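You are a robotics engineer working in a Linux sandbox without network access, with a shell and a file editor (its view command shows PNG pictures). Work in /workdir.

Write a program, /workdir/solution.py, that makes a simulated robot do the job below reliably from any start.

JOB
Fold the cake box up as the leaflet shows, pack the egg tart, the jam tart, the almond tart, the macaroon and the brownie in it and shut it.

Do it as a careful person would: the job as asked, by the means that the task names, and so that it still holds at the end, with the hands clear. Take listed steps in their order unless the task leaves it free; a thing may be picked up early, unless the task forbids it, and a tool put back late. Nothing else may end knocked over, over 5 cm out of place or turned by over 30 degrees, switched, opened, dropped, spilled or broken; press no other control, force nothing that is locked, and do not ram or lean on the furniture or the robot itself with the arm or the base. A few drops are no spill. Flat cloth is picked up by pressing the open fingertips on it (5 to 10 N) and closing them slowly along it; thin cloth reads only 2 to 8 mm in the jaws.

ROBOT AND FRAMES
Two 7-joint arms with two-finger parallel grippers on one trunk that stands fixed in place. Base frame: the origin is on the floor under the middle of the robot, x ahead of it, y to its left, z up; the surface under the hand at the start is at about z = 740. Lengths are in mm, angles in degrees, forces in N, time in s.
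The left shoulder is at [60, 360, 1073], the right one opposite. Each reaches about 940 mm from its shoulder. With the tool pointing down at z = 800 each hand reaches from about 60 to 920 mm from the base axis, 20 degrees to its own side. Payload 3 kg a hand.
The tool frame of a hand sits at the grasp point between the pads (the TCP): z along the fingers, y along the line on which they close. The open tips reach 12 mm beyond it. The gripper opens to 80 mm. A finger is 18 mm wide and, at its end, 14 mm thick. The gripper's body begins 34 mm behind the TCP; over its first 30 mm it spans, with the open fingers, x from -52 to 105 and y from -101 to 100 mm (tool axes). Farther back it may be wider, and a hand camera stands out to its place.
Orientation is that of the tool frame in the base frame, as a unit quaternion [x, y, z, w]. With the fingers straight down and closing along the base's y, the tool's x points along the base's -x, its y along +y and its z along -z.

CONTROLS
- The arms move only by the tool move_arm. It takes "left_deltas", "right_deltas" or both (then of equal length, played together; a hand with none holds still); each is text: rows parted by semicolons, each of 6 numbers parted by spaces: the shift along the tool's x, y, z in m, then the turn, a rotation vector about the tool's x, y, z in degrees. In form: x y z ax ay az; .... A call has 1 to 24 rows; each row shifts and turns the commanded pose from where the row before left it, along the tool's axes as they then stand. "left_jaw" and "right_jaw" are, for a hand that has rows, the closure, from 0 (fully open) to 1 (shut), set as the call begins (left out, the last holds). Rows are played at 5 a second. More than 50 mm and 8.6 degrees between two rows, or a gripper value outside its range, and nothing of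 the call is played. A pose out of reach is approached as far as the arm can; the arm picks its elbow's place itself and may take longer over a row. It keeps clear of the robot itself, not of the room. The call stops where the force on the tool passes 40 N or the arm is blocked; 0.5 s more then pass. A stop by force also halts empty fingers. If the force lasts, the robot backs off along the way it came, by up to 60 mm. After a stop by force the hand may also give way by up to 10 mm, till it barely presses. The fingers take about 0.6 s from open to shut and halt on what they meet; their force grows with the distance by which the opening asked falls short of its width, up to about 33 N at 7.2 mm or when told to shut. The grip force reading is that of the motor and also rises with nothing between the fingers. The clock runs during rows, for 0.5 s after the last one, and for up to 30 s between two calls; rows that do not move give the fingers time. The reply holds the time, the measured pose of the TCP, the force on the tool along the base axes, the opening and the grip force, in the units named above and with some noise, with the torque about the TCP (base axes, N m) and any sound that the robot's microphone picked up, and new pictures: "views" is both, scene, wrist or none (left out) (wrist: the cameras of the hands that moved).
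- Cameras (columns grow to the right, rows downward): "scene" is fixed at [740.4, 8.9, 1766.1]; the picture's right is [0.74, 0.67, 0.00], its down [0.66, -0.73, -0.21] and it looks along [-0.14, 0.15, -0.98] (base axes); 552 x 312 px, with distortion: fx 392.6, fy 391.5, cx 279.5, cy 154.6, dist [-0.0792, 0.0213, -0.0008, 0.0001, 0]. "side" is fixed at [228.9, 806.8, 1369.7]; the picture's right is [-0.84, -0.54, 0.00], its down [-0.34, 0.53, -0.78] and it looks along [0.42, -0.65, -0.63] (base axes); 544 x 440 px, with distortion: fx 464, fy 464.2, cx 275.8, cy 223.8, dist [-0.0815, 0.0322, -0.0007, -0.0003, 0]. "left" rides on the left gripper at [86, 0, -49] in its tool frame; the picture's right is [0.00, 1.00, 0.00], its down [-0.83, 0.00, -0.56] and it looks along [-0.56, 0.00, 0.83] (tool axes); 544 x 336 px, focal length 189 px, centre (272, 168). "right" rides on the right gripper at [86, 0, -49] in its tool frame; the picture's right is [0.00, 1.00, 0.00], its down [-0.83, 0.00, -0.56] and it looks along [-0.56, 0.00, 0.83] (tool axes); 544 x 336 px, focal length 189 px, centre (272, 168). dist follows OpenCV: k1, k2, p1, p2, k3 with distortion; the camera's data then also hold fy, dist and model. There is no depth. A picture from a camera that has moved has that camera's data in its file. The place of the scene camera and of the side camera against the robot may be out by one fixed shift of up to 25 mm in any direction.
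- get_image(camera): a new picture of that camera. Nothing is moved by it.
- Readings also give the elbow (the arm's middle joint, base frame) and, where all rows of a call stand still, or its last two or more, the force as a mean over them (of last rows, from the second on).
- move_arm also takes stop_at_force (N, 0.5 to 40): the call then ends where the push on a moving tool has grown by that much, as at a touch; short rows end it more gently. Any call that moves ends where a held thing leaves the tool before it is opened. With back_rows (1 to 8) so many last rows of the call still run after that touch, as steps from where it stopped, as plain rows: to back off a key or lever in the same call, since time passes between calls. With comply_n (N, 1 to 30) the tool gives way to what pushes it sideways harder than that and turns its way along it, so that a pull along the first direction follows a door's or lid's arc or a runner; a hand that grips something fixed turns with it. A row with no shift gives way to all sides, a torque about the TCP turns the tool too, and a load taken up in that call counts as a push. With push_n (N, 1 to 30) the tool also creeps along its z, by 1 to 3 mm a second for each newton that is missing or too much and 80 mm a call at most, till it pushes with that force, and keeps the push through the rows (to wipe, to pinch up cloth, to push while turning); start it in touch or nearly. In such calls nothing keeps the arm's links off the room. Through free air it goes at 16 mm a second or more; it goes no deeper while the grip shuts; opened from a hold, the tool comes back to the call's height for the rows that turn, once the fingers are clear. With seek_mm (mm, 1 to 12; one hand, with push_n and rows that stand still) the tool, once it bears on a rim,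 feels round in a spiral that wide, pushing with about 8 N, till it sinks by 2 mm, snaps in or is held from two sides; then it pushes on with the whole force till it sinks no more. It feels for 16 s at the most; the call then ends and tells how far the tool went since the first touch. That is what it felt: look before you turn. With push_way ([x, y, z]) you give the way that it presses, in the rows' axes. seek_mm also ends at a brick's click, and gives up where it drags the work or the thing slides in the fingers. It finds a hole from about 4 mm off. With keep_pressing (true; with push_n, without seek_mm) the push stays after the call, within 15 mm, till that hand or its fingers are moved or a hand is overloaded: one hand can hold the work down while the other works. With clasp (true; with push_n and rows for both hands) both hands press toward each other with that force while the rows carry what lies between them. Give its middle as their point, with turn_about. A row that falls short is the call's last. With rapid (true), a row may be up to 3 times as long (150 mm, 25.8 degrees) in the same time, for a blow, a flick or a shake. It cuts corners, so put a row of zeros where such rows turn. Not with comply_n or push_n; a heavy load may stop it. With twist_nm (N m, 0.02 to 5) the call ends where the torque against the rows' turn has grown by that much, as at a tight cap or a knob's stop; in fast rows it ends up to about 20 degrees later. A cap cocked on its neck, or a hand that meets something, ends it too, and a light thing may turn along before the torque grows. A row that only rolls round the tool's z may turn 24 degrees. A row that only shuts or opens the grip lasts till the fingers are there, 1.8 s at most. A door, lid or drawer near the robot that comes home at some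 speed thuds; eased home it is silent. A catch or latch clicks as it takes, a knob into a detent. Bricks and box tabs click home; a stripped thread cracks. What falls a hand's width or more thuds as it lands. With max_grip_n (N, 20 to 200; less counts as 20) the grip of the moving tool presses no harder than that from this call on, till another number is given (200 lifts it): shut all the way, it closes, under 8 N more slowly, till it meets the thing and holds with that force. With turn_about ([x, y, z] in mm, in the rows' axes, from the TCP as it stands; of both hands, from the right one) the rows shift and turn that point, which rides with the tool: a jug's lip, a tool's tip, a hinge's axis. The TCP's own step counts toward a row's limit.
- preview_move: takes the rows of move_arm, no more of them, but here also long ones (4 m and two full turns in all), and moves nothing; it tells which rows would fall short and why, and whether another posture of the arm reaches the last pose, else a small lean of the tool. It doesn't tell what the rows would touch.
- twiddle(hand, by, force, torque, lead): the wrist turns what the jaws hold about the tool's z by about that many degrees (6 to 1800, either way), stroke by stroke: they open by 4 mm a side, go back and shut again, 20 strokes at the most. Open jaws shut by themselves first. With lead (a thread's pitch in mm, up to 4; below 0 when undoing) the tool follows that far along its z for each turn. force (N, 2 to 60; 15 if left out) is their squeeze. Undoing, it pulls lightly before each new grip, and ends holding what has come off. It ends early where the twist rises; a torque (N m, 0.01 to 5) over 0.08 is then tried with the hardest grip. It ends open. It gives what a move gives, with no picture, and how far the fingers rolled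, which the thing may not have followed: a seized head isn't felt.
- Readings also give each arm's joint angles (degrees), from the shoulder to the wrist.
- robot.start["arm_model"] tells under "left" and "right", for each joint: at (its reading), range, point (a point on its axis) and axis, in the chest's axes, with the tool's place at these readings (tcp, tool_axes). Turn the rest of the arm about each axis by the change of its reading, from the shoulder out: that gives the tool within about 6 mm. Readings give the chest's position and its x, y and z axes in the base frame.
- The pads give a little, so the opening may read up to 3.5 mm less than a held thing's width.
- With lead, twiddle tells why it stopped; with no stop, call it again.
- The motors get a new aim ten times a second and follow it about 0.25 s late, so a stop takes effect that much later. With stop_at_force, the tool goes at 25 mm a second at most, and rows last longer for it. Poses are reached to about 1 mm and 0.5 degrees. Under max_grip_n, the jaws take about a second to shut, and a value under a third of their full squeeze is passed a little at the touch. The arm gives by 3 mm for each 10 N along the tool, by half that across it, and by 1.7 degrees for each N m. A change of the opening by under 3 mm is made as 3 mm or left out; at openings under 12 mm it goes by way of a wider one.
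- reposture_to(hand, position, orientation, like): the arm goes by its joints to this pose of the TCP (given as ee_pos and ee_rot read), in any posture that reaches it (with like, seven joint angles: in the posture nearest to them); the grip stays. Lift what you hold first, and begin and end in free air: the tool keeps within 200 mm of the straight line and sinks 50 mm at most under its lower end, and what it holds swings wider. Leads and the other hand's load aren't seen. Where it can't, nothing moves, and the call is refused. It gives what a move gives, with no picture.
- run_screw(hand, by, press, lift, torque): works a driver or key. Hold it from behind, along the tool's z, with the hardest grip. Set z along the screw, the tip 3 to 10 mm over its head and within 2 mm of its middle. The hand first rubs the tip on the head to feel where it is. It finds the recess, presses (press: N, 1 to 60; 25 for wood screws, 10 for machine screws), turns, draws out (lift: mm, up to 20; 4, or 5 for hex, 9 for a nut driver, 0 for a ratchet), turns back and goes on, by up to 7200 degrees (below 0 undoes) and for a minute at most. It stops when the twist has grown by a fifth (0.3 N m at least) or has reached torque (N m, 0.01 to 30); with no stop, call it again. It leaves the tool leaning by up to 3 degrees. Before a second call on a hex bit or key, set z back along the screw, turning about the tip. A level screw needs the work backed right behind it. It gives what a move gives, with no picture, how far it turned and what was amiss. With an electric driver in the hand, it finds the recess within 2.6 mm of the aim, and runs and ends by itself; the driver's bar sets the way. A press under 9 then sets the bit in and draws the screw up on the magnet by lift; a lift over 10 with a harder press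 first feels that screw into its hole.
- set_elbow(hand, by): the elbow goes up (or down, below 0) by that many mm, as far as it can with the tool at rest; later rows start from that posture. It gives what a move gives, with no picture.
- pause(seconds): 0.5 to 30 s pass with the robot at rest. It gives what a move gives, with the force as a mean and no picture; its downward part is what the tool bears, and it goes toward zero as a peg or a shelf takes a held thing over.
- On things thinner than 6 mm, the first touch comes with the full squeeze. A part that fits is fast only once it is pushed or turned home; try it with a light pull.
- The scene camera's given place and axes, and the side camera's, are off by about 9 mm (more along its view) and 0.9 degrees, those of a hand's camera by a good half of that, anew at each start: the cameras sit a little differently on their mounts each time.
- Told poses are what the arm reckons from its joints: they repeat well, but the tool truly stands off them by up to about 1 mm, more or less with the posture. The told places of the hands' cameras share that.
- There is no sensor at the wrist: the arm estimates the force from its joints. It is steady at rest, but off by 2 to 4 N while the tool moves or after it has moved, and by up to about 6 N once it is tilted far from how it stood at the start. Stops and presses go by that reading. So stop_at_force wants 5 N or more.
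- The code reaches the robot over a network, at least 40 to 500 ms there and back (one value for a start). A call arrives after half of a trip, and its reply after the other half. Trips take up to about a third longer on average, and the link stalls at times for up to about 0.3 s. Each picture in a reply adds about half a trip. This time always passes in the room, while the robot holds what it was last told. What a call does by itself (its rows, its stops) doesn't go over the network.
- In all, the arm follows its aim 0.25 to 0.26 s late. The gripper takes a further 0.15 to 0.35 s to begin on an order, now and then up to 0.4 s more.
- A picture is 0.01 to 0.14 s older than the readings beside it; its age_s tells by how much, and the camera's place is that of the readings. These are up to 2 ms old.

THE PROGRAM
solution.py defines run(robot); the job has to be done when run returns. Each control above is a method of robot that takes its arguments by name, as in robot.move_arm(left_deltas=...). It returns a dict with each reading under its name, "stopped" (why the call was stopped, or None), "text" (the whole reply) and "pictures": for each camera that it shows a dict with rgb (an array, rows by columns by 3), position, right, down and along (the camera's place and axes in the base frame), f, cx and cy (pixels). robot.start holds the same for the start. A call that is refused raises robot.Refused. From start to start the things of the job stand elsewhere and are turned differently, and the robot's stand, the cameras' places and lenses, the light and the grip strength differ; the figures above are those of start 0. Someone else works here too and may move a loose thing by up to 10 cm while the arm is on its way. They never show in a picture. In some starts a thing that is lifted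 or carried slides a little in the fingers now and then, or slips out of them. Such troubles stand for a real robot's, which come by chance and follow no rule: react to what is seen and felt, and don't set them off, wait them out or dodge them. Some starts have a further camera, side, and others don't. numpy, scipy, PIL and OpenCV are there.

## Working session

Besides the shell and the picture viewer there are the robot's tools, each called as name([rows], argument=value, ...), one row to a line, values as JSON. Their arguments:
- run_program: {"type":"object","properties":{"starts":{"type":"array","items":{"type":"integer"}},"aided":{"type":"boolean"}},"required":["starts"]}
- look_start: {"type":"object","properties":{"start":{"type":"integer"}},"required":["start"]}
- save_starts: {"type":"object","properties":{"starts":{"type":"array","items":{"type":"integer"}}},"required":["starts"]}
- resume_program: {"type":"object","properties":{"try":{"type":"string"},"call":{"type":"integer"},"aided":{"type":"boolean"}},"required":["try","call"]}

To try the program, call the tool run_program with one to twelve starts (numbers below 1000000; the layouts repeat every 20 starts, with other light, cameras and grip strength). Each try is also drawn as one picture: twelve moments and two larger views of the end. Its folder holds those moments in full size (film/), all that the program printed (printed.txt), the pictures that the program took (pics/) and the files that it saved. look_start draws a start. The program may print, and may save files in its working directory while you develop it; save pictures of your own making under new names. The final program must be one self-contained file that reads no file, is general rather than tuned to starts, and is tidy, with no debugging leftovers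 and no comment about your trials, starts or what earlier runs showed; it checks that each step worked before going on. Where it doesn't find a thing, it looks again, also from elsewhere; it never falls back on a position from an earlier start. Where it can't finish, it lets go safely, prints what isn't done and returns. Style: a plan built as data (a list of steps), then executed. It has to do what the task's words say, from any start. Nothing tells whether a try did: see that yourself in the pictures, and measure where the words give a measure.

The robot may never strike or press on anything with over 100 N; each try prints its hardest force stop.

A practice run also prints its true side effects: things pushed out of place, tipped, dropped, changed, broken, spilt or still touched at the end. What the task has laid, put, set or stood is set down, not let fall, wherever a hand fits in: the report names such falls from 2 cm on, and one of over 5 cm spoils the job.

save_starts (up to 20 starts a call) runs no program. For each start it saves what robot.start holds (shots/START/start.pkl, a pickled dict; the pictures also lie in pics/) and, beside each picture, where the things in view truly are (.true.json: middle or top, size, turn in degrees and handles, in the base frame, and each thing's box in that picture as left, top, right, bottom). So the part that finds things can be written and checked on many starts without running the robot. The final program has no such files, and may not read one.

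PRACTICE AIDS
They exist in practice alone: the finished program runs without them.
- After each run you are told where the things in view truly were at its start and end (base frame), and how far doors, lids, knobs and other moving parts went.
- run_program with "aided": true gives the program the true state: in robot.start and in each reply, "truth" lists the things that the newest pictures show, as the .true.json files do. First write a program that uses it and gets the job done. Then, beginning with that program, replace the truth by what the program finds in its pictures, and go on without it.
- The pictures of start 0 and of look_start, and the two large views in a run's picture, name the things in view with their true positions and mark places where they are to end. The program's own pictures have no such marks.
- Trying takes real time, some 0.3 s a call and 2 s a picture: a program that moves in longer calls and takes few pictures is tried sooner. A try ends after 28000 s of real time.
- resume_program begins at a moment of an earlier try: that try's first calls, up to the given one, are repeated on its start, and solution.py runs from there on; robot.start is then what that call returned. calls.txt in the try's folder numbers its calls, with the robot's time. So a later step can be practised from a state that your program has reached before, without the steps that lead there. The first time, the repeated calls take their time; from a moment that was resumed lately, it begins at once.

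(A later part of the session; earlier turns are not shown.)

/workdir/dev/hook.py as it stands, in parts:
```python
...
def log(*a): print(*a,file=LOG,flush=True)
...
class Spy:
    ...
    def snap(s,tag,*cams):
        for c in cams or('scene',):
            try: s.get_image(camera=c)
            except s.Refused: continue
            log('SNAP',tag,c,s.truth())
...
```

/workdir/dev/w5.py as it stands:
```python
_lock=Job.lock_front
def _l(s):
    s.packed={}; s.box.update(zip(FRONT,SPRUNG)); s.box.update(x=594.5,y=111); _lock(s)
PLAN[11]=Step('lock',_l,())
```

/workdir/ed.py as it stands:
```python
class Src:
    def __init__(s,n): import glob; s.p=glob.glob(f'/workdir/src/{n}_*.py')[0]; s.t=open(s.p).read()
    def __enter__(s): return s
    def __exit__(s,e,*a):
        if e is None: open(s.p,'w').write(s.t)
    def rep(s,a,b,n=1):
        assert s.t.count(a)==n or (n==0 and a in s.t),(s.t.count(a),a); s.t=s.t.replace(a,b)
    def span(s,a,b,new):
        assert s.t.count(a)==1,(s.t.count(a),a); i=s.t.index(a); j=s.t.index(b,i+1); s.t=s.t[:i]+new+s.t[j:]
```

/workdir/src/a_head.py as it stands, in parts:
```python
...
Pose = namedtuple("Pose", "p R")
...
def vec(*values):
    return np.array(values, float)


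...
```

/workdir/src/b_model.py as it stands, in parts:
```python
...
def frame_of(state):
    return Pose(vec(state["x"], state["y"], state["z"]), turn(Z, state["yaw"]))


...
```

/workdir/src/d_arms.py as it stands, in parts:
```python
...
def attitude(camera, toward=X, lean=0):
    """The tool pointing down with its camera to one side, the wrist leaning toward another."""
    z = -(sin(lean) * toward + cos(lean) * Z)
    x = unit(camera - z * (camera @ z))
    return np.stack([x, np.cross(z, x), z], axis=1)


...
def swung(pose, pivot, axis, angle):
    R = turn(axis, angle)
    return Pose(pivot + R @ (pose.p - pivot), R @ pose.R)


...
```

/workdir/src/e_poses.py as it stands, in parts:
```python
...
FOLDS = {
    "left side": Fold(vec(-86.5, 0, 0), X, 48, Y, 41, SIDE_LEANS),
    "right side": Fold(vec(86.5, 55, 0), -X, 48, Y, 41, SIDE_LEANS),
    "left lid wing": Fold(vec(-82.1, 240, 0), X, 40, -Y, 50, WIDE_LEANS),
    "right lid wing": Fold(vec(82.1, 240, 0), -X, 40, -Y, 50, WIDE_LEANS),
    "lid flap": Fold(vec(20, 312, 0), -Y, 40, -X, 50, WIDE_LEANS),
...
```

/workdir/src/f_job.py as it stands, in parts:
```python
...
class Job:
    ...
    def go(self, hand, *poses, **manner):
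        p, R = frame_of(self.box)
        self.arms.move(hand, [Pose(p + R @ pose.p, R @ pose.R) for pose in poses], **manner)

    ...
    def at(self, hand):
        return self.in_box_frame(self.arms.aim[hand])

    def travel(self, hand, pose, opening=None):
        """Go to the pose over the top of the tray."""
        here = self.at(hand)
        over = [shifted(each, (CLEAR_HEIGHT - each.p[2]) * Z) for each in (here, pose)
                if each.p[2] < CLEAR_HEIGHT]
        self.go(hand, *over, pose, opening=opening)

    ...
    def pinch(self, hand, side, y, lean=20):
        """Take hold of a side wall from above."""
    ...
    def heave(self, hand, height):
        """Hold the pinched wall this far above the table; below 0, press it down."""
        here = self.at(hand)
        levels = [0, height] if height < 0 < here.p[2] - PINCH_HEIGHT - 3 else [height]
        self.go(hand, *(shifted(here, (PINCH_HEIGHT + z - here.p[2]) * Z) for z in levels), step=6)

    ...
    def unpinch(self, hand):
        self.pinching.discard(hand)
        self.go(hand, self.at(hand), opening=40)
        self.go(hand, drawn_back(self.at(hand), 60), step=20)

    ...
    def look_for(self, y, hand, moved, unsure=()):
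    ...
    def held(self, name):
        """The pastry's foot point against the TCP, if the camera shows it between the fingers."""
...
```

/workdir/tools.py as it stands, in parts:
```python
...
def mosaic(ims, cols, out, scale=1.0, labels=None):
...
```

resume_program(try="053_start10", call=243, aided=true)

```text
start 10: the program ran to its end; ended at 956 s after 228 calls; force stops 0; side effects: none; picture: runs/056_start10/film.png
truly, at the start (base frame, mm): cake box middle [660.0, 58.0, 741.0], turned 0.0 degrees; egg tart middle [615.0, -188.0, 761.0], turned -90.0 degrees; cake box inside top [660.0, 60.0, 743.0], turned 0.0 degrees; jam tart middle [615.0, -272.0, 761.0], turned -86.0 degrees; almond tart middle [700.0, -188.0, 761.0], turned -82.0 degrees; macaroon middle [700.0, -272.0, 762.0], turned -78.0 degrees; brownie middle [785.0, -230.0, 761.0], turned -74.0 degrees; brown pastry board middle [700.0, -230.0, 745.0], turned -90.0 degrees; cake box back wall middle [661.0, 174.0, 741.0], turned to -0.0 degrees (shut 90.0, open 0.0); cake box left back ear middle [551.0, 175.0, 741.0], turned to 0.0 degrees (shut 90.0, open 0.0); cake box lid middle [662.0, 285.0, 741.0], turned to 0.0 degrees (shut 90.0, open 0.0); cake box right back ear middle [772.0, 173.0, 741.0], turned to 0.0 degrees (shut 90.0, open 0.0); cake box left lid wing middle [561.0, 289.0, 741.0], turned to 0.0 degrees (shut 90.0, open 0.0); red napkin middle [668.0, -627.0, 768.0], its own corners [[647.0, -597.0, 741.0], [666.0, -751.0, 741.0], [764.0, -563.0, 767.0], [682.0, -478.0, 749.0]], 21% lying open; cake box left side middle [550.0, 59.0, 741.0], turned to 0.0 degrees (shut 90.0, open 0.0); cake box right lid wing middle [763.0, 287.0, 741.0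], turned to 0.0 degrees (shut 90.0, open 0.0)
truly, at the end (base frame, mm): cake box middle [598.0, 85.0, 741.0], turned 1.0 degrees; egg tart middle [556.0, 90.0, 754.0], turned -79.0 degrees; cake box inside top [598.0, 87.0, 743.0], turned 1.0 degrees; jam tart middle [615.0, -272.0, 761.0], turned -86.0 degrees; almond tart middle [700.0, -188.0, 761.0], turned -82.0 degrees; macaroon middle [700.0, -272.0, 762.0], turned -78.0 degrees; brownie middle [785.0, -230.0, 761.0], turned -74.0 degrees; cake box lid flap middle [592.0, 402.0, 761.0], turned to 75.1 degrees (shut 90.0, open 0.0); cake box right lid wing middle [676.0, 316.0, 761.0], turned to 90.1 degrees (shut 90.0, open 0.0); cake box wall top middle [599.0, -4.0, 790.0], turned to 82.1 degrees (shut 90.0, open 0.0); cake box lid middle [594.0, 311.0, 742.0], turned to -0.7 degrees (shut 90.0, open 0.0); cake box left lid wing middle [512.0, 313.0, 761.0], turned to 91.2 degrees (shut 90.0, open 0.0); cake box front wall middle [600.0, -7.0, 766.0], turned to 89.5 degrees (shut 90.0, open 0.0); cake box inner wall middle [599.0, 0.0, 767.0], turned to 96.9 degrees (shut 90.0, open 0.0); cake box left front ear middle [542.0, -5.0, 765.0], turned to 89.6 degrees (shut 90.0, open 0.0); brown pastry board middle [700.0, -230.0, 745.0], turned -90.0 degrees
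truly, parts that move: cake box back wall turns from 90 (shut) to 0 (open) degrees: -0 at the start, -1.9 to 83.4 on the way, 1.7 at the end; cake box left back ear turns from 90 (shut) to 0 (open) degrees: 0 at the start, 0 to 90.6 on the way, 90.5 at the end; cake box lid turns from 90 (shut) to 0 (open) degrees: 0 at the start, -5.5 to 13.9 on the way, -0.7 at the end; cake box right back ear turns from 90 (shut) to 0 (open) degrees: 0 at the start, 0 to 88.7 on the way, 88.6 at the end; cake box left lid wing turns from 90 (shut) to 0 (open) degrees: 0 at the start, 0 to 159.7 on the way, 91.2 at the end; cake box left side turns from 90 (shut) to 0 (open) degrees: 0 at the start, 0 to 91.6 on the way, 90.2 at the end; cake box right lid wing turns from 90 (shut) to 0 (open) degrees: 0 at the start, 0 to 157.7 on the way, 90.1 at the end; cake box inner wall turns from 90 (shut) to 0 (open) degrees: 14.3 at the start, 14.3 to 107 on the way, 96.9 at the end
Could not pack the egg tart: the egg tart does not stand in its place
FAILED at step 17 call 471
```

```bash
cd /workdir; d=$(ls runs | tail -1); echo $d; ./lg $d 11 170 | cut -c1-150 | awk '/drive_over/{next} /STEP 12/{s=1} {if(!s || /STEP|LOOK|tru|SPOT|HELD|STOP|heard/)print}' | tail -n +12
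```

```text
056_start10
 254 t552 r lock_front:1114<_l:1479 n2 p[-0.6 -77.4 32.6] F[2.3 4. 3.1] o31/1 
 255 t553 r lock_front:1114<_l:1479 n2 p[-0.4 -80.2 30.1] F[1.4 3.6 4.5] o23/2 
 256 t554 r lock_front:1114<_l:1479 n2 p[-0.3 -81.9 30. ] F[1.6 3.9 10.2] o20/18 
 257 t556 r lock_front:1115<_l:1479 n3 p[-0.3 -83.2 30.5] F[2.4 5.5 6.9] o18/35 
 258 t558 r lock_front:1119<_l:1479 n4 p[-1.8 -90.7 31.2] F[-1.2 7.2 3.7] o9/44 
 259 t560 r lock_front:1120<_l:1479 n4 p[-0.6 -89.7 31.1] F[-5.1 -4.1 16.6] o9/44 
 260 t562 r lock_front:1124<_l:1479 n2 p[-0.3 -88.9 31.3] F[-0.3 2.2 -0.3] o16/0 
 261 t563 r lock_front:1125<_l:1479 n4 p[-1.3 -89.1 18.2] F[-1. 1.5 2.3] o16/0 heard: click, click
 262 t565 r lock_front:1126<_l:1479 n4 p[-1.1 -89.3 18.1] F[-0.5 -0.2 4. ] o9/44 
 263 t567 r lock_front:1129<_l:1479 n2 p[-1.4 -89.4 18.3] F[-0.7 1.2 -2. ] o30/0 
 264 t569 r lock_front:1130<_l:1479 n5 p[-0.1 -88.6 84.6] F[0.4 1.5 -0.8] o30/0 
 265 t573 r park:721<lock_front:1131 n15 p[0.2 -235. 192.7] F[0.7 2.7 -0.5] o30/0 
 266 t575 l unpinch:752<lock_front:1132<_l:1479 n1 p[-84.9 61.3 40. ] F[2.3 0.3 -0.4] o40/0 
 267 t577 l unpinch:753<lock_front:1132<_l:1479 n3 p[-86.3 92.1 86.2] F[1.5 -1.4 -1.4] o40/0 
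 268 t580 l picture:776<look_for:790 n15 p[-44.3 0.1 165.1] F[0. 0.1 -0.7] o40/0 
 269 t580 pic left picture:777<look_for:790<look_at_front:1095
LOOK est [595.2, 110.3] 0.4 FW=50 IW=15 LB=90 LF=81 LS=92 RB=89 RF=82 RS=89 WT=53 agree 0.67 cpu 0.2
 tru [597.0, 110.0, 742.0] 0.0 FW=90 IW=97 LB=91 LF=90 LS=90 RB=88 RS=89 WT=82
STEP 12 call 269 t580 fold up the back wall
LOOK est [596.1, 111.4] 1.0 BW=31 FW=85 IW=98 LB=93 LF=90 LS=92 LID=-1 RB=89 RF=90 RS=91 WT=82 agree 0.71 cpu 0.9
 tru [596.0, 111.0, 742.0] 1.0 BW=31 FW=90 IW=97 LB=91 LF=90 LS=90 FL=1 RS=89 WT=82
STEP 13 call 286 t634 fold the left lid wing
LOOK est [596.8, 110.4] 0.7 BW=1 FW=85 IW=98 LB=92 LF=90 LW=92 LS=92 RB=88 RF=89 RS=90 WT=82 agree 0.76 cpu 0.4
 tru [597.0, 111.0, 741.0] 0.0 FW=90 IW=97 LB=91 LF=90 LW=91 LS=90 WT=82
STEP 14 call 319 t692 fold the right lid wing
LOOK est [595.7, 110.6] 1.2 FW=86 IW=98 LB=92 LF=90 LW=92 LS=92 RB=88 RF=87 RW=92 RS=91 WT=82 agree 0.75 cpu 0.4
 tru [595.0, 111.0, 741.0] 1.0 FW=90 IW=97 LB=90 LF=90 LW=91 LS=90 WT=82
STEP 15 call 354 t753 fold the lid flap
LOOK est [596.9, 109.7] 1.0 FW=85 IW=98 LB=92 LF=90 LW=92 LS=92 FL=14 RB=88 RF=87 RW=90 RS=90 WT=82 agree 0.77 cpu 0.4
 tru [596.0, 110.0, 742.0] 1.0 FW=90 IW=97 LB=90 LF=90 LW=91 LS=90 WT=82
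LOOK est [596.6, 110.1] 1.1 FW=85 IW=98 LB=91 LF=90 LW=92 LS=91 FL=20 RB=88 RF=85 RW=90 RS=91 WT=82 agree 0.80 cpu 0.4
 tru [596.0, 110.0, 742.0] 1.0 FW=90 IW=97 LB=90 LF=90 LW=91 LS=90 WT=82
LOOK est [596.4, 110.3] 0.7 FW=86 IW=98 LB=92 LF=90 LW=92 LS=92 FL=62 RB=88 RF=88 RW=90 RS=90 WT=82 agree 0.76 cpu 0.3
 tru [596.0, 111.0, 742.0] 0.0 FW=90 IW=97 LB=90 LF=90 LW=91 LS=90 WT=82
STEP 16 call 441 t894 prop the lid on the left fingers
LOOK est [598.1, 103.1] 0.7 BW=-1 FW=89 IW=98 LB=91 LF=91 LW=91 LS=90 FL=62 RB=88 RF=88 RW=89 RS=92 WT=82 agree 0.78 cpu 0.2
 tru [596.0, 102.0, 742.0] 0.0 FW=90 IW=97 LF=90 LW=91 LS=90 LID=-1 FL=130 RW=90 WT=82
STEP 17 call 449 t914 pack the egg tart
SPOT egg tart [615.9 -188.1 750. 0. ] tru [615.0, -188.0, 761.0] -90.0 0
SPOT egg tart [615.4 -187.8 750. -0. ] tru [615.0, -188.0, 761.0] -90.0 0
 456 t926 r pick:1288<pack:1294 n4 p[13.7 -290.3 31.2] F[-0.3 0.5 -0.2] o50/1 STOP stopped in row 1 (right hand): the held thing left the tool; the co
HELD egg tart [1. 2.7 -22.8] tru [-0.3 0.5 -10.1] 0
HELD egg tart [0.3 2.3 -23.1] tru [-0.6 -0.1 -9.7] 0
SPOT egg tart [557.8 91.5 743. 0. ] tru [556.0, 91.0, 754.0] -79.0 0
```

```bash
cd /workdir && ./lg 056_start10 15 170 | cut -c1-140 | awk '/drive_over:892/{n++; if(n%8)next} /drive_over:897/{next} {print}' | awk '/STEP 15/{a=1} a' | (head -16; echo ...; tail -42); ls runs/056_start10/pics | grep png | tail -9; python - <<'EOF'
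import glob,cv2
from tools import mosaic
f=sorted(glob.glob('runs/056_start10/pics/*.png'))[-9:]
mosaic([cv2.imread(p) for p in (f[0],f[2],f[3],f[-1])],2,'tmp/a.png',1.15)
EOF
```

```text
STEP 15 call 354 t753 fold the lid flap
 355 t755 l hook_lid_flap:1183<bend:1196 n4 p[19.9 304.3 135. ] F[0.3 -0.4 -1.8] o80/0 
 356 t758 r heave:741<hook_lid_flap:1185<bend:1196 n9 p[-87.7 -25.3 87.6] F[1. 2.9 -0.2] o3/44 
 357 t761 l hook_lid_flap:1186<bend:1196<fold_lid_flap:1201 n13 p[20.4 318.3 38.9] F[1.2 -1.6 -0.7] o80/0 
 358 t763 l hook_lid_flap:1187<bend:1196<fold_lid_flap:1201 n3 p[21. 309.5 37.4] F[3.8 11.9 -2.5] o80/0 
 359 t765 r heave:741<hook_lid_flap:1189<bend:1196 n9 p[-86.5 -29.7 42. ] F[-2. -16. 10.1] o3/44 
 360 t767 l lift_hooked:902<hook_lid_flap:1190<bend:1196 n4 p[21.6 308.5 26.8] F[4.1 10.9 -0.1] o80/0 
 361 t770 l lift_hooked:904<hook_lid_flap:1190<bend:1196 n10 p[20.5 307.9 13.8] F[4.2 11.6 11.9] o80/0 
 369 t781 l drive_over:892<lift_hooked:905<hook_lid_flap:1190 n1 p[19.8 292. 27.3] F[3.1 10.1 12.8] o62/0 
 376 t790 l drive_over:894<lift_hooked:905<hook_lid_flap:1190 n2 p[19.8 280.4 29.4] F[-1. 7.9 8.6] o46/0 
 381 t798 l drive_over:898<lift_hooked:905<hook_lid_flap:1190 n6 p[18.7 297.5 97.6] F[-0.2 -1. -1.4] o73/0 
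 382 t800 l picture:776<look_for:790 n5 p[-45.4 209.2 165.2] F[-0.1 -0.4 -1.4] o73/0 
 383 t800 pic left picture:777<look_for:790<bend:1200
LOOK est [596.9, 109.7] 1.0 FW=85 IW=98 LB=92 LF=90 LW=92 LS=92 FL=14 RB=88 RF=87 RW=90 RS=90 WT=82 agree 0.77 cpu 0.4
 tru [596.0, 110.0, 742.0] 1.0 FW=90 IW=97 LB=90 LF=90 LW=91 LS=90 WT=82
 384 t802 l hook_lid_flap:1183<bend:1196 n4 p[20.8 305.1 134.4] F[-0. -0.7 -0.5] o80/0 
...
7<look_for:790<bend:1200
LOOK est [596.4, 110.3] 0.7 FW=86 IW=98 LB=92 LF=90 LW=92 LS=92 FL=62 RB=88 RF=88 RW=90 RS=90 WT=82 agree 0.76 cpu 0.3
 tru [596.0, 111.0, 742.0] 0.0 FW=90 IW=97 LB=90 LF=90 LW=91 LS=90 WT=82
STEP 16 call 441 t894 prop the lid on the left fingers
 442 t899 l get_under_lid:1149<prop_lid:1205 n17 p[-29.4 347.8 51.8] F[1.9 0.1 -1.7] o0/34 
 443 t902 r heave:741<get_under_lid:1150<prop_lid:1205 n9 p[-88.2 -24.9 86.3] F[1.3 -0.1 0.7] o3/44 
 444 t904 l get_under_lid:1151<prop_lid:1205 n7 p[-29.4 308.6 20.1] F[1. 5. 5.8] o0/34 
 445 t907 r heave:741<get_under_lid:1152<prop_lid:1205 n9 p[-86.9 -28.3 41.3] F[-3. -11.5 15.3] o3/44 
 446 t908 r unpinch:752<prop_lid:1206 n1 p[-88.4 -24.9 35.8] F[-0.4 2.1 1.2] o40/0 
 447 t910 r unpinch:753<prop_lid:1206 n3 p[-88.7 -54.6 87.8] F[1.5 1.8 -0.2] o40/0 
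 448 t914 r picture:776<look_for:790 n15 p[-45.4 -40.4 165.6] F[-2.1 1. -1.1] o40/0 
 449 t914 pic right picture:777<look_for:790<look:783
LOOK est [598.1, 103.1] 0.7 BW=-1 FW=89 IW=98 LB=91 LF=91 LW=91 LS=90 FL=62 RB=88 RF=88 RW=89 RS=92 WT=82 agree 0.78 cpu 0.2
 tru [596.0, 102.0, 742.0] 0.0 FW=90 IW=97 LF=90 LW=91 LS=90 LID=-1 FL=130 RW=90 WT=82
STEP 17 call 449 t914 pack the egg tart
 450 t917 r find_again:1238<pick:1273 n8 p[14.5 -289. 131.8] F[0.8 2.7 -1.3] o40/0 
 451 t917 pic right find_again:1239<pick:1273<pack:1294
SPOT egg tart [615.9 -188.1 750. 0. ] tru [615.0, -188.0, 761.0] -90.0 0
 452 t920 r pick:1276<pack:1294 n8 p[15.2 -290.8 96.2] F[0.5 2.3 -1.1] o67/0 
 453 t922 r pick:1277<pack:1294 n1 p[15.1 -290.3 73.4] F[0.1 1.6 -0.8] o67/0 
 454 t922 pic right pick:1278<pack:1294
SPOT egg tart [615.4 -187.8 750. -0. ] tru [615.0, -188.0, 761.0] -90.0 0
 455 t924 r pick:1287<pack:1294 n5 p[14.5 -290.2 31.5] F[-0.1 0.9 1. ] o67/0 
 456 t926 r pick:1288<pack:1294 n4 p[13.7 -290.3 31.2] F[-0.3 0.5 -0.2] o50/1 STOP stopped in row 1 (right hand): the held thing left the to
 457 t927 r pick:1288<pack:1294 n4 p[13.1 -291.3 32.2] F[0.1 0.8 -1.2] o50/1 
 458 t929 r pick:1289<pack:1294 n4 p[13.5 -291.8 55.1] F[-0.4 -0.4 -1.8] o50/1 
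 459 t929 pic right held:1262<hd:1452<pick:1290
HELD egg tart [1. 2.7 -22.8] tru [-0.3 0.5 -10.1] 0
 460 t931 r pack:1297 n3 p[13.3 -291.2 83.8] F[-1.3 1.9 -0.1] o50/1 
 461 t935 r pack:1298 n16 p[-42.5 4.5 82.7] F[0.8 0.6 -1. ] o50/1 
 462 t935 pic right held:1262<hd:1452<pack:1299
HELD egg tart [0.3 2.3 -23.1] tru [-0.6 -0.1 -9.7] 0
 463 t938 r pack:1301 n7 p[-42.1 2. 26.4] F[0.1 1. -0.4] o50/1 
 464 t939 r pack:1302 n2 p[-42.3 2. 26.6] F[0.1 0.9 -0.1] o58/0 
 465 t941 r pack:1304 n5 p[-42.8 2.1 116.2] F[1.8 0.3 -0.6] o58/0 
 466 t941 pic right pack:1305
SPOT egg tart [557.8 91.5 743. 0. ] tru [556.0, 91.0, 754.0] -79.0 0
 467 t946 r park:721<let_go:761 n16 p[-0.4 -234.9 190.4] F[-0.1 2. 0.8] o58/0 
 468 t946 l release:770<let_go:761 n1 p[-30.4 314. 20. ] F[2.1 0.1 -1.9] o0/34 
 469 t948 l release:771<let_go:761 n6 p[-30.3 368.1 64.7] F[2.3 -1.7 -1.6] o0/34 
 470 t954 l park:721<let_go:761 n24 p[-6. 259.9 176.9] F[1.2 0.5 -0.9] o0/34 
 471 t956 l park:721<let_go:761 n5 p[0.1 235.6 190.9] F[0.6 -0.3 -1.2] o0/34 
435_left.png
465_left.png
495_left.png
504_right.png
506_right.png
509_right.png
514_right.png
517_right.png
521_right.png
```

View /workdir/tmp/a.png

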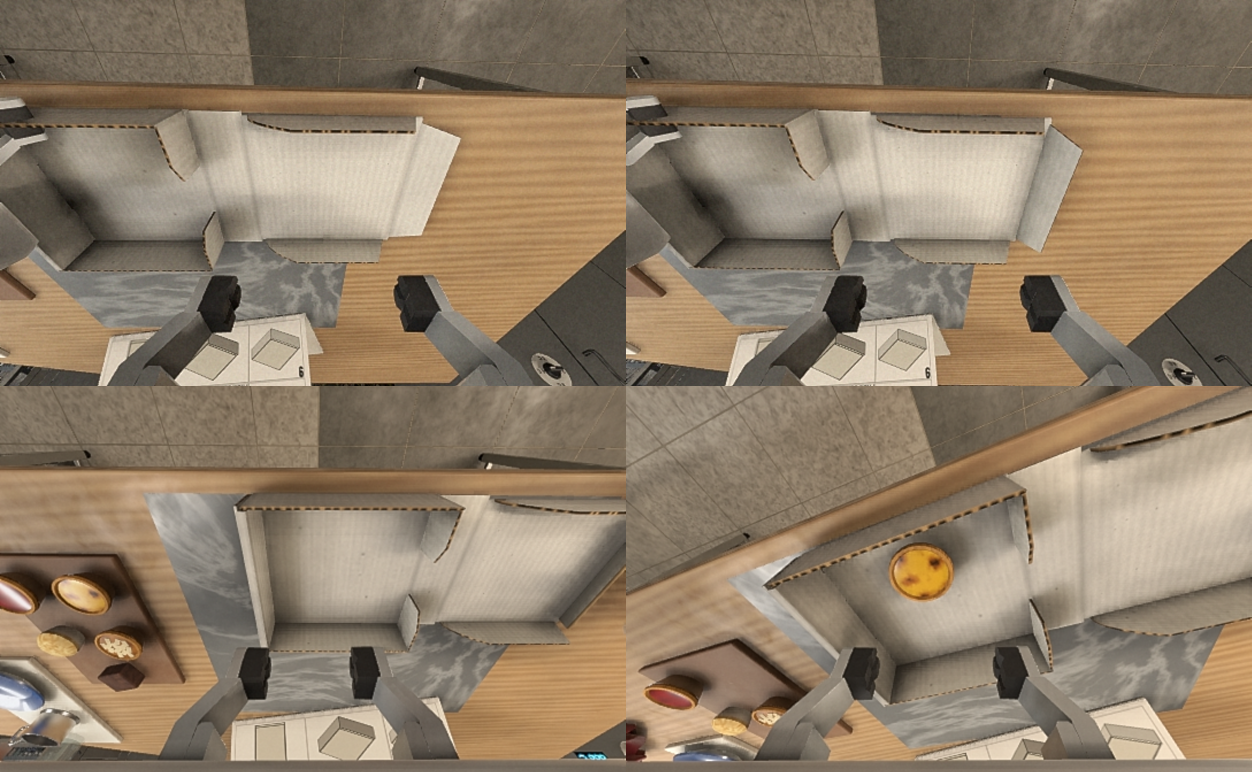

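```bash
cd /workdir
python - <<'EOF'
from ed import Src
with Src('g') as s:
    s.rep('("left lid wing", "right lid wing", "lid flap")','("lid flap", "left lid wing", "right lid wing")')
with Src('f') as s:
    s.rep('least=100) > 0.7:','least=100) > 0.6:')
    s.rep('''            self.look_for(210, "left", {"back wall": (0, 24)''','''            self.look_for(FOLDS[name].hinge[1] - 25, "left", {"back wall": (0, 24)''')
    s.rep('''        offset = frame_of(self.box).R.T @ self.held(name)
''','''        offset = frame_of(self.box).R.T @ self.held(name)
        offset[:2] -= np.clip(offset[:2], -2, 2)
''')
EOF
cat dev/w5.py > dev/w6.py; cat >> dev/w6.py <<'EOF'
LAST=13
def _exp(s,spy):
    s.travel('left',Pose(vec(-45,230,260),attitude(-X))); spy.snap('rest','left')
    for h in (25,45,70,100,45,0):
        s.heave('right',h); spy.snap(f'lift{h}','left'); log(spy.seen.get('cake box lid',{}).get('centre'))
    g=s.at('right')
    s.unpinch('right'); s.pinch('right',-1,-25,lean=12); g=s.at('right')
    for a in (8,14,20,0):
        s.go('right',swung(g,vec(0,-93,0),X,a),step=5,swivel=3); spy.snap(f'pitch{a}','left'); log(spy.seen.get('cake box lid',{}).get('centre'))
EXPERIMENT=_exp
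EOF
./build from=053_start10:11 exp=w6; grep -n "cam" kin.py | head
```

```text
resume 053_start10 call 243
53: 'cam':(7,np.vstack([boxpts((68,-16,-66),(105,16,-32)),cyl((30,0,-100),(86,0,-49),9)]))}
```

resume_program(try="053_start10", call=243, aided=true)

```text
start 10: the program ran to its end; ended at 795 s after 152 calls; force stops 0; side effects: tart box left side is still touched; picture: runs/057_start10/film.png
truly, at the start (base frame, mm): cake box middle [660.0, 58.0, 741.0], turned 0.0 degrees; egg tart middle [615.0, -188.0, 761.0], turned -90.0 degrees; cake box inside top [660.0, 60.0, 743.0], turned 0.0 degrees; jam tart middle [615.0, -272.0, 761.0], turned -86.0 degrees; almond tart middle [700.0, -188.0, 761.0], turned -82.0 degrees; macaroon middle [700.0, -272.0, 762.0], turned -78.0 degrees; brownie middle [785.0, -230.0, 761.0], turned -74.0 degrees; brown pastry board middle [700.0, -230.0, 745.0], turned -90.0 degrees; cake box back wall middle [661.0, 174.0, 741.0], turned to -0.0 degrees (shut 90.0, open 0.0); cake box left back ear middle [551.0, 175.0, 741.0], turned to 0.0 degrees (shut 90.0, open 0.0); cake box lid middle [662.0, 285.0, 741.0], turned to 0.0 degrees (shut 90.0, open 0.0); cake box right back ear middle [772.0, 173.0, 741.0], turned to 0.0 degrees (shut 90.0, open 0.0); cake box left lid wing middle [561.0, 289.0, 741.0], turned to 0.0 degrees (shut 90.0, open 0.0); red napkin middle [668.0, -627.0, 768.0], its own corners [[647.0, -597.0, 741.0], [666.0, -751.0, 741.0], [764.0, -563.0, 767.0], [682.0, -478.0, 749.0]], 21% lying open; cake box left side middle [550.0, 59.0, 741.0], turned to 0.0 degrees (shut 90.0, open 0.0); cake box right lid wing middle [763.0, 287.0, 741.0], turned to 0.0 degrees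 (shut 90.0, open 0.0)
truly, at the end (base frame, mm): cake box middle [597.0, 111.0, 742.0], turned 1.0 degrees; egg tart middle [615.0, -188.0, 761.0], turned -90.0 degrees; cake box inside top [597.0, 112.0, 743.0], turned 1.0 degrees; jam tart middle [615.0, -272.0, 761.0], turned -86.0 degrees; almond tart middle [700.0, -188.0, 761.0], turned -82.0 degrees; macaroon middle [700.0, -272.0, 762.0], turned -78.0 degrees; brownie middle [785.0, -230.0, 761.0], turned -74.0 degrees; cake box left side middle [511.0, 109.0, 766.0], turned to 90.3 degrees (shut 90.0, open 0.0); cake box left front ear middle [542.0, 21.0, 766.0], turned to 89.6 degrees (shut 90.0, open 0.0); cake box inner wall middle [599.0, 26.0, 767.0], turned to 97.7 degrees (shut 90.0, open 0.0); cake box wall top middle [599.0, 22.0, 791.0], turned to 81.3 degrees (shut 90.0, open 0.0); cake box front wall middle [599.0, 19.0, 766.0], turned to 89.5 degrees (shut 90.0, open 0.0); cake box left back ear middle [536.0, 197.0, 765.0], turned to 90.5 degrees (shut 90.0, open 0.0); cake box back wall middle [595.0, 226.0, 742.0], turned to 1.4 degrees (shut 90.0, open 0.0); cake box right side middle [684.0, 112.0, 766.0], turned to 88.8 degrees (shut 90.0, open 0.0); cake box right back ear middle [656.0, 201.0, 766.0], turned to 88.5 degrees (shut 90.0, open 0.0)
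truly, parts that move: cake box back wall turns from 90 (shut) to 0 (open) degrees: -0 at the start, -1.8 to 82.7 on the way, 1.4 at the end; cake box left back ear turns from 90 (shut) to 0 (open) degrees: 0 at the start, 0 to 90.6 on the way, 90.5 at the end; cake box lid turns from 90 (shut) to 0 (open) degrees: 0 at the start, -4.1 to 13.9 on the way, -1.3 at the end; cake box right back ear turns from 90 (shut) to 0 (open) degrees: 0 at the start, 0 to 88.5 on the way, 88.5 at the end; cake box left lid wing turns from 90 (shut) to 0 (open) degrees: 0 at the start, 0 to 0.2 on the way, 0.2 at the end; cake box left side turns from 90 (shut) to 0 (open) degrees: 0 at the start, 0 to 90.6 on the way, 90.3 at the end; cake box right lid wing turns from 90 (shut) to 0 (open) degrees: 0 at the start, 0 to 0.1 on the way, 0.1 at the end; cake box inner wall turns from 90 (shut) to 0 (open) degrees: 14.3 at the start, 14.3 to 104.4 on the way, 97.7 at the end
done, calls 395
```

```bash
cd /workdir; d=$(ls runs | tail -1); echo $d; grep -n click runs/$d/log.txt | cut -c1-60; ./lg $d 13 170 | cut -c1-130 | awk '/drive_over/{n++; if(n%8)next} /_exp/{next} {print}'
```

```text
057_start10
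19:  261 t563 r lock_front:1125<_l:1480 n4 p[ -1.8 -89.2  18
STEP 13 call 286 t633 fold the lid flap
 287 t636 l hook_lid_flap:1183<bend:1196 n3 p[19.1 257.9 206.7] F[-0.1 0.5 -0.4] o79/0 
 288 t639 l hook_lid_flap:1186<bend:1196<fold_lid_flap:1201 n13 p[18.3 318.5 37.8] F[1.9 -0.8 -0.6] o79/0 
 289 t641 l hook_lid_flap:1187<bend:1196<fold_lid_flap:1201 n3 p[17.9 303.3 34.6] F[0.6 -1.5 -0.3] o79/0 
 290 t642 l lift_hooked:902<hook_lid_flap:1190<bend:1196 n4 p[17.7 303.1 23.9] F[0.4 -0.9 0.3] o80/0 
 291 t645 l lift_hooked:904<hook_lid_flap:1190<bend:1196 n10 p[18.3 300.7 15. ] F[-4.8 -4.1 20.6] o79/0 
 299 t656 l drive_over:892<lift_hooked:905<hook_lid_flap:1190 n1 p[18.2 287. 26.4] F[-0.4 2.6 16. ] o62/0 
 307 t668 l drive_over:897<lift_hooked:905<hook_lid_flap:1190 n1 p[18.6 280.2 28.7] F[-0.5 1.3 8.3] o52/0 
 312 t676 l picture:776<look_for:790 n4 p[-46.7 287.5 163.9] F[1.3 -0.8 0. ] o74/0 
 313 t676 pic left picture:777<look_for:790<bend:1200
LOOK est [597.3, 111.4] 1.2 FW=86 IW=98 LB=93 LF=90 LS=91 RB=89 RF=91 RS=90 WT=82 agree 0.89 cpu 0.3
 tru [597.0, 111.0, 742.0] 1.0 FW=90 IW=98 LB=91 LF=90 LS=90 RF=90 WT=81
 314 t679 l hook_lid_flap:1183<bend:1196 n3 p[21. 304.7 134.8] F[0.8 -0.5 -1. ] o80/0 
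 315 t682 r heave:741<hook_lid_flap:1185<bend:1196 n9 p[-88.3 -26. 87.6] F[0.6 2. -0.1] o3/44 
 316 t685 l hook_lid_flap:1186<bend:1196<fold_lid_flap:1201 n13 p[20.7 318.4 38.3] F[-0.1 -0.2 -0.3] o80/0 
 317 t686 l hook_lid_flap:1187<bend:1196<fold_lid_flap:1201 n3 p[21.5 308.8 37.3] F[3.9 9.4 -2.4] o80/0 
 318 t689 r heave:741<hook_lid_flap:1189<bend:1196 n9 p[-87.3 -30.2 42. ] F[-2.9 -12.1 10.4] o3/44 
 319 t691 l lift_hooked:902<hook_lid_flap:1190<bend:1196 n4 p[21.7 308. 26.8] F[3.6 9.6 0.8] o80/0 
 320 t693 l lift_hooked:904<hook_lid_flap:1190<bend:1196 n10 p[21.1 307.2 13.8] F[1.6 11.1 12.6] o80/0 
 324 t699 l drive_over:892<lift_hooked:905<hook_lid_flap:1190 n1 p[21. 303.4 22.6] F[-3. 17.3 24.3] o79/22 
 332 t710 l drive_over:892<lift_hooked:905<hook_lid_flap:1190 n1 p[20.2 282. 27.8] F[-0.2 9.5 14.7] o46/0 
 340 t722 l drive_over:898<lift_hooked:905<hook_lid_flap:1190 n6 p[19.7 296.7 97.7] F[-0.1 0. -0.7] o73/0 
 341 t724 l picture:776<look_for:790 n4 p[-44.6 286.5 166.2] F[1.2 -1.4 -0.8] o73/0 
 342 t724 pic left picture:777<look_for:790<bend:1200
LOOK est [597.5, 110.2] 1.0 FW=86 IW=98 LB=92 LF=90 LS=91 FL=59 RB=89 RF=91 RS=90 WT=82 agree 0.88 cpu 0.3
 tru [597.0, 110.0, 742.0] 1.0 FW=90 IW=98 LB=90 LF=90 LS=90 FL=59 RF=90 WT=81
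 343 t726 l bend_further:912<bend:1198 n5 p[19.9 308.1 72. ] F[-0.2 -0.3 -0.6] o80/0 
 344 t728 l bend_further:913<bend:1198<fold_lid_flap:1201 n4 p[19.6 308.3 25.1] F[0.8 -0.7 -0.3] o80/0 
 345 t730 l bend_further:914<bend:1198<fold_lid_flap:1201 n6 p[18.3 304.6 17.4] F[-3.5 5.1 19.9] o79/0 
 353 t741 l drive_over:892<bend_further:915<bend:1198 n1 p[18.7 286.7 27.4] F[-2.8 6.4 17.6] o56/0 
 361 t752 l drive_over:894<bend_further:915<bend:1198 n2 p[19.1 276.2 25.6] F[-1.9 5.1 8.7] o35/0 
 367 t761 l picture:776<look_for:790 n4 p[-44. 287.8 164.4] F[0.5 -1.1 -0.1] o71/0 
 368 t761 pic left picture:777<look_for:790<bend:1200
LOOK est [597.8, 109.9] 0.9 FW=86 IW=98 LB=93 LF=90 LS=91 LID=-1 FL=75 RB=90 RF=91 RS=91 WT=82 agree 0.86 cpu 0.3
 tru [597.0, 110.0, 741.0] 1.0 FW=90 IW=98 LB=90 LF=90 LS=90 FL=75 RF=90 WT=81
left [597.0, 110.0, 742.0] 1.0 FW=90 IW=98 LB=90 LF=90 LS=90 RB=88 RS=89 WT=81
SNAP lift25 left [596.0, 110.0, 766.0] 1.0 FW=90 IW=98 LB=90 LF=90 LS=90 RB=88 RS=89 WT=81
None
SNAP lift45 left [596.0, 110.0, 786.0] 1.0 tilt1 FW=90 IW=98 LB=90 LF=90 LS=90 RB=88 RS=89 WT=81
None
SNAP lift70 left [596.0, 110.0, 811.0] 1.0 tilt1 FW=90 IW=98 LB=90 LF=90 LS=90 RB=88 RS=89 WT=81
None
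SNAP lift100 left [596.0, 110.0, 841.0] 1.0 tilt1 FW=90 IW=98 LB=90 LF=90 LS=90 LID=-1 WT=81
[592.0, 336.0, 840.0]
SNAP lift45 left [596.0, 111.0, 786.0] 1.0 tilt1 FW=90 IW=98 LB=90 LF=90 LS=90 RB=88 RS=89 WT=81
None
SNAP lift0 left [596.0, 111.0, 742.0] 1.0 BW=1 FW=90 IW=98 LB=90 LF=90 LS=90 RB=88 RS=89 WT=81
None
SNAP pitch8 left [598.0, 110.0, 755.0] 1.0 tilt8 BW=1 FW=90 IW=98 LB=90 LF=90 LS=90 RB=88 RS=89 WT=81
None
SNAP pitch14 left [597.0, 108.0, 764.0] 1.0 tilt14 BW=1 FW=90 IW=98 LB=90 LF=90 LS=90 FL=75 RS=89 WT=81
None
SNAP pitch20 left [598.0, 105.0, 773.0] 1.0 tilt20 FW=90 IW=98 LB=90 LF=90 LS=90 LID=-1 FL=75 WT=81
[593.0, 317.0, 851.0]
SNAP pitch0 left [597.0, 111.0, 742.0] 1.0 BW=1 FW=90 IW=98 LB=90 LF=90 LS=90 RB=88 RS=89 WT=81
None
```

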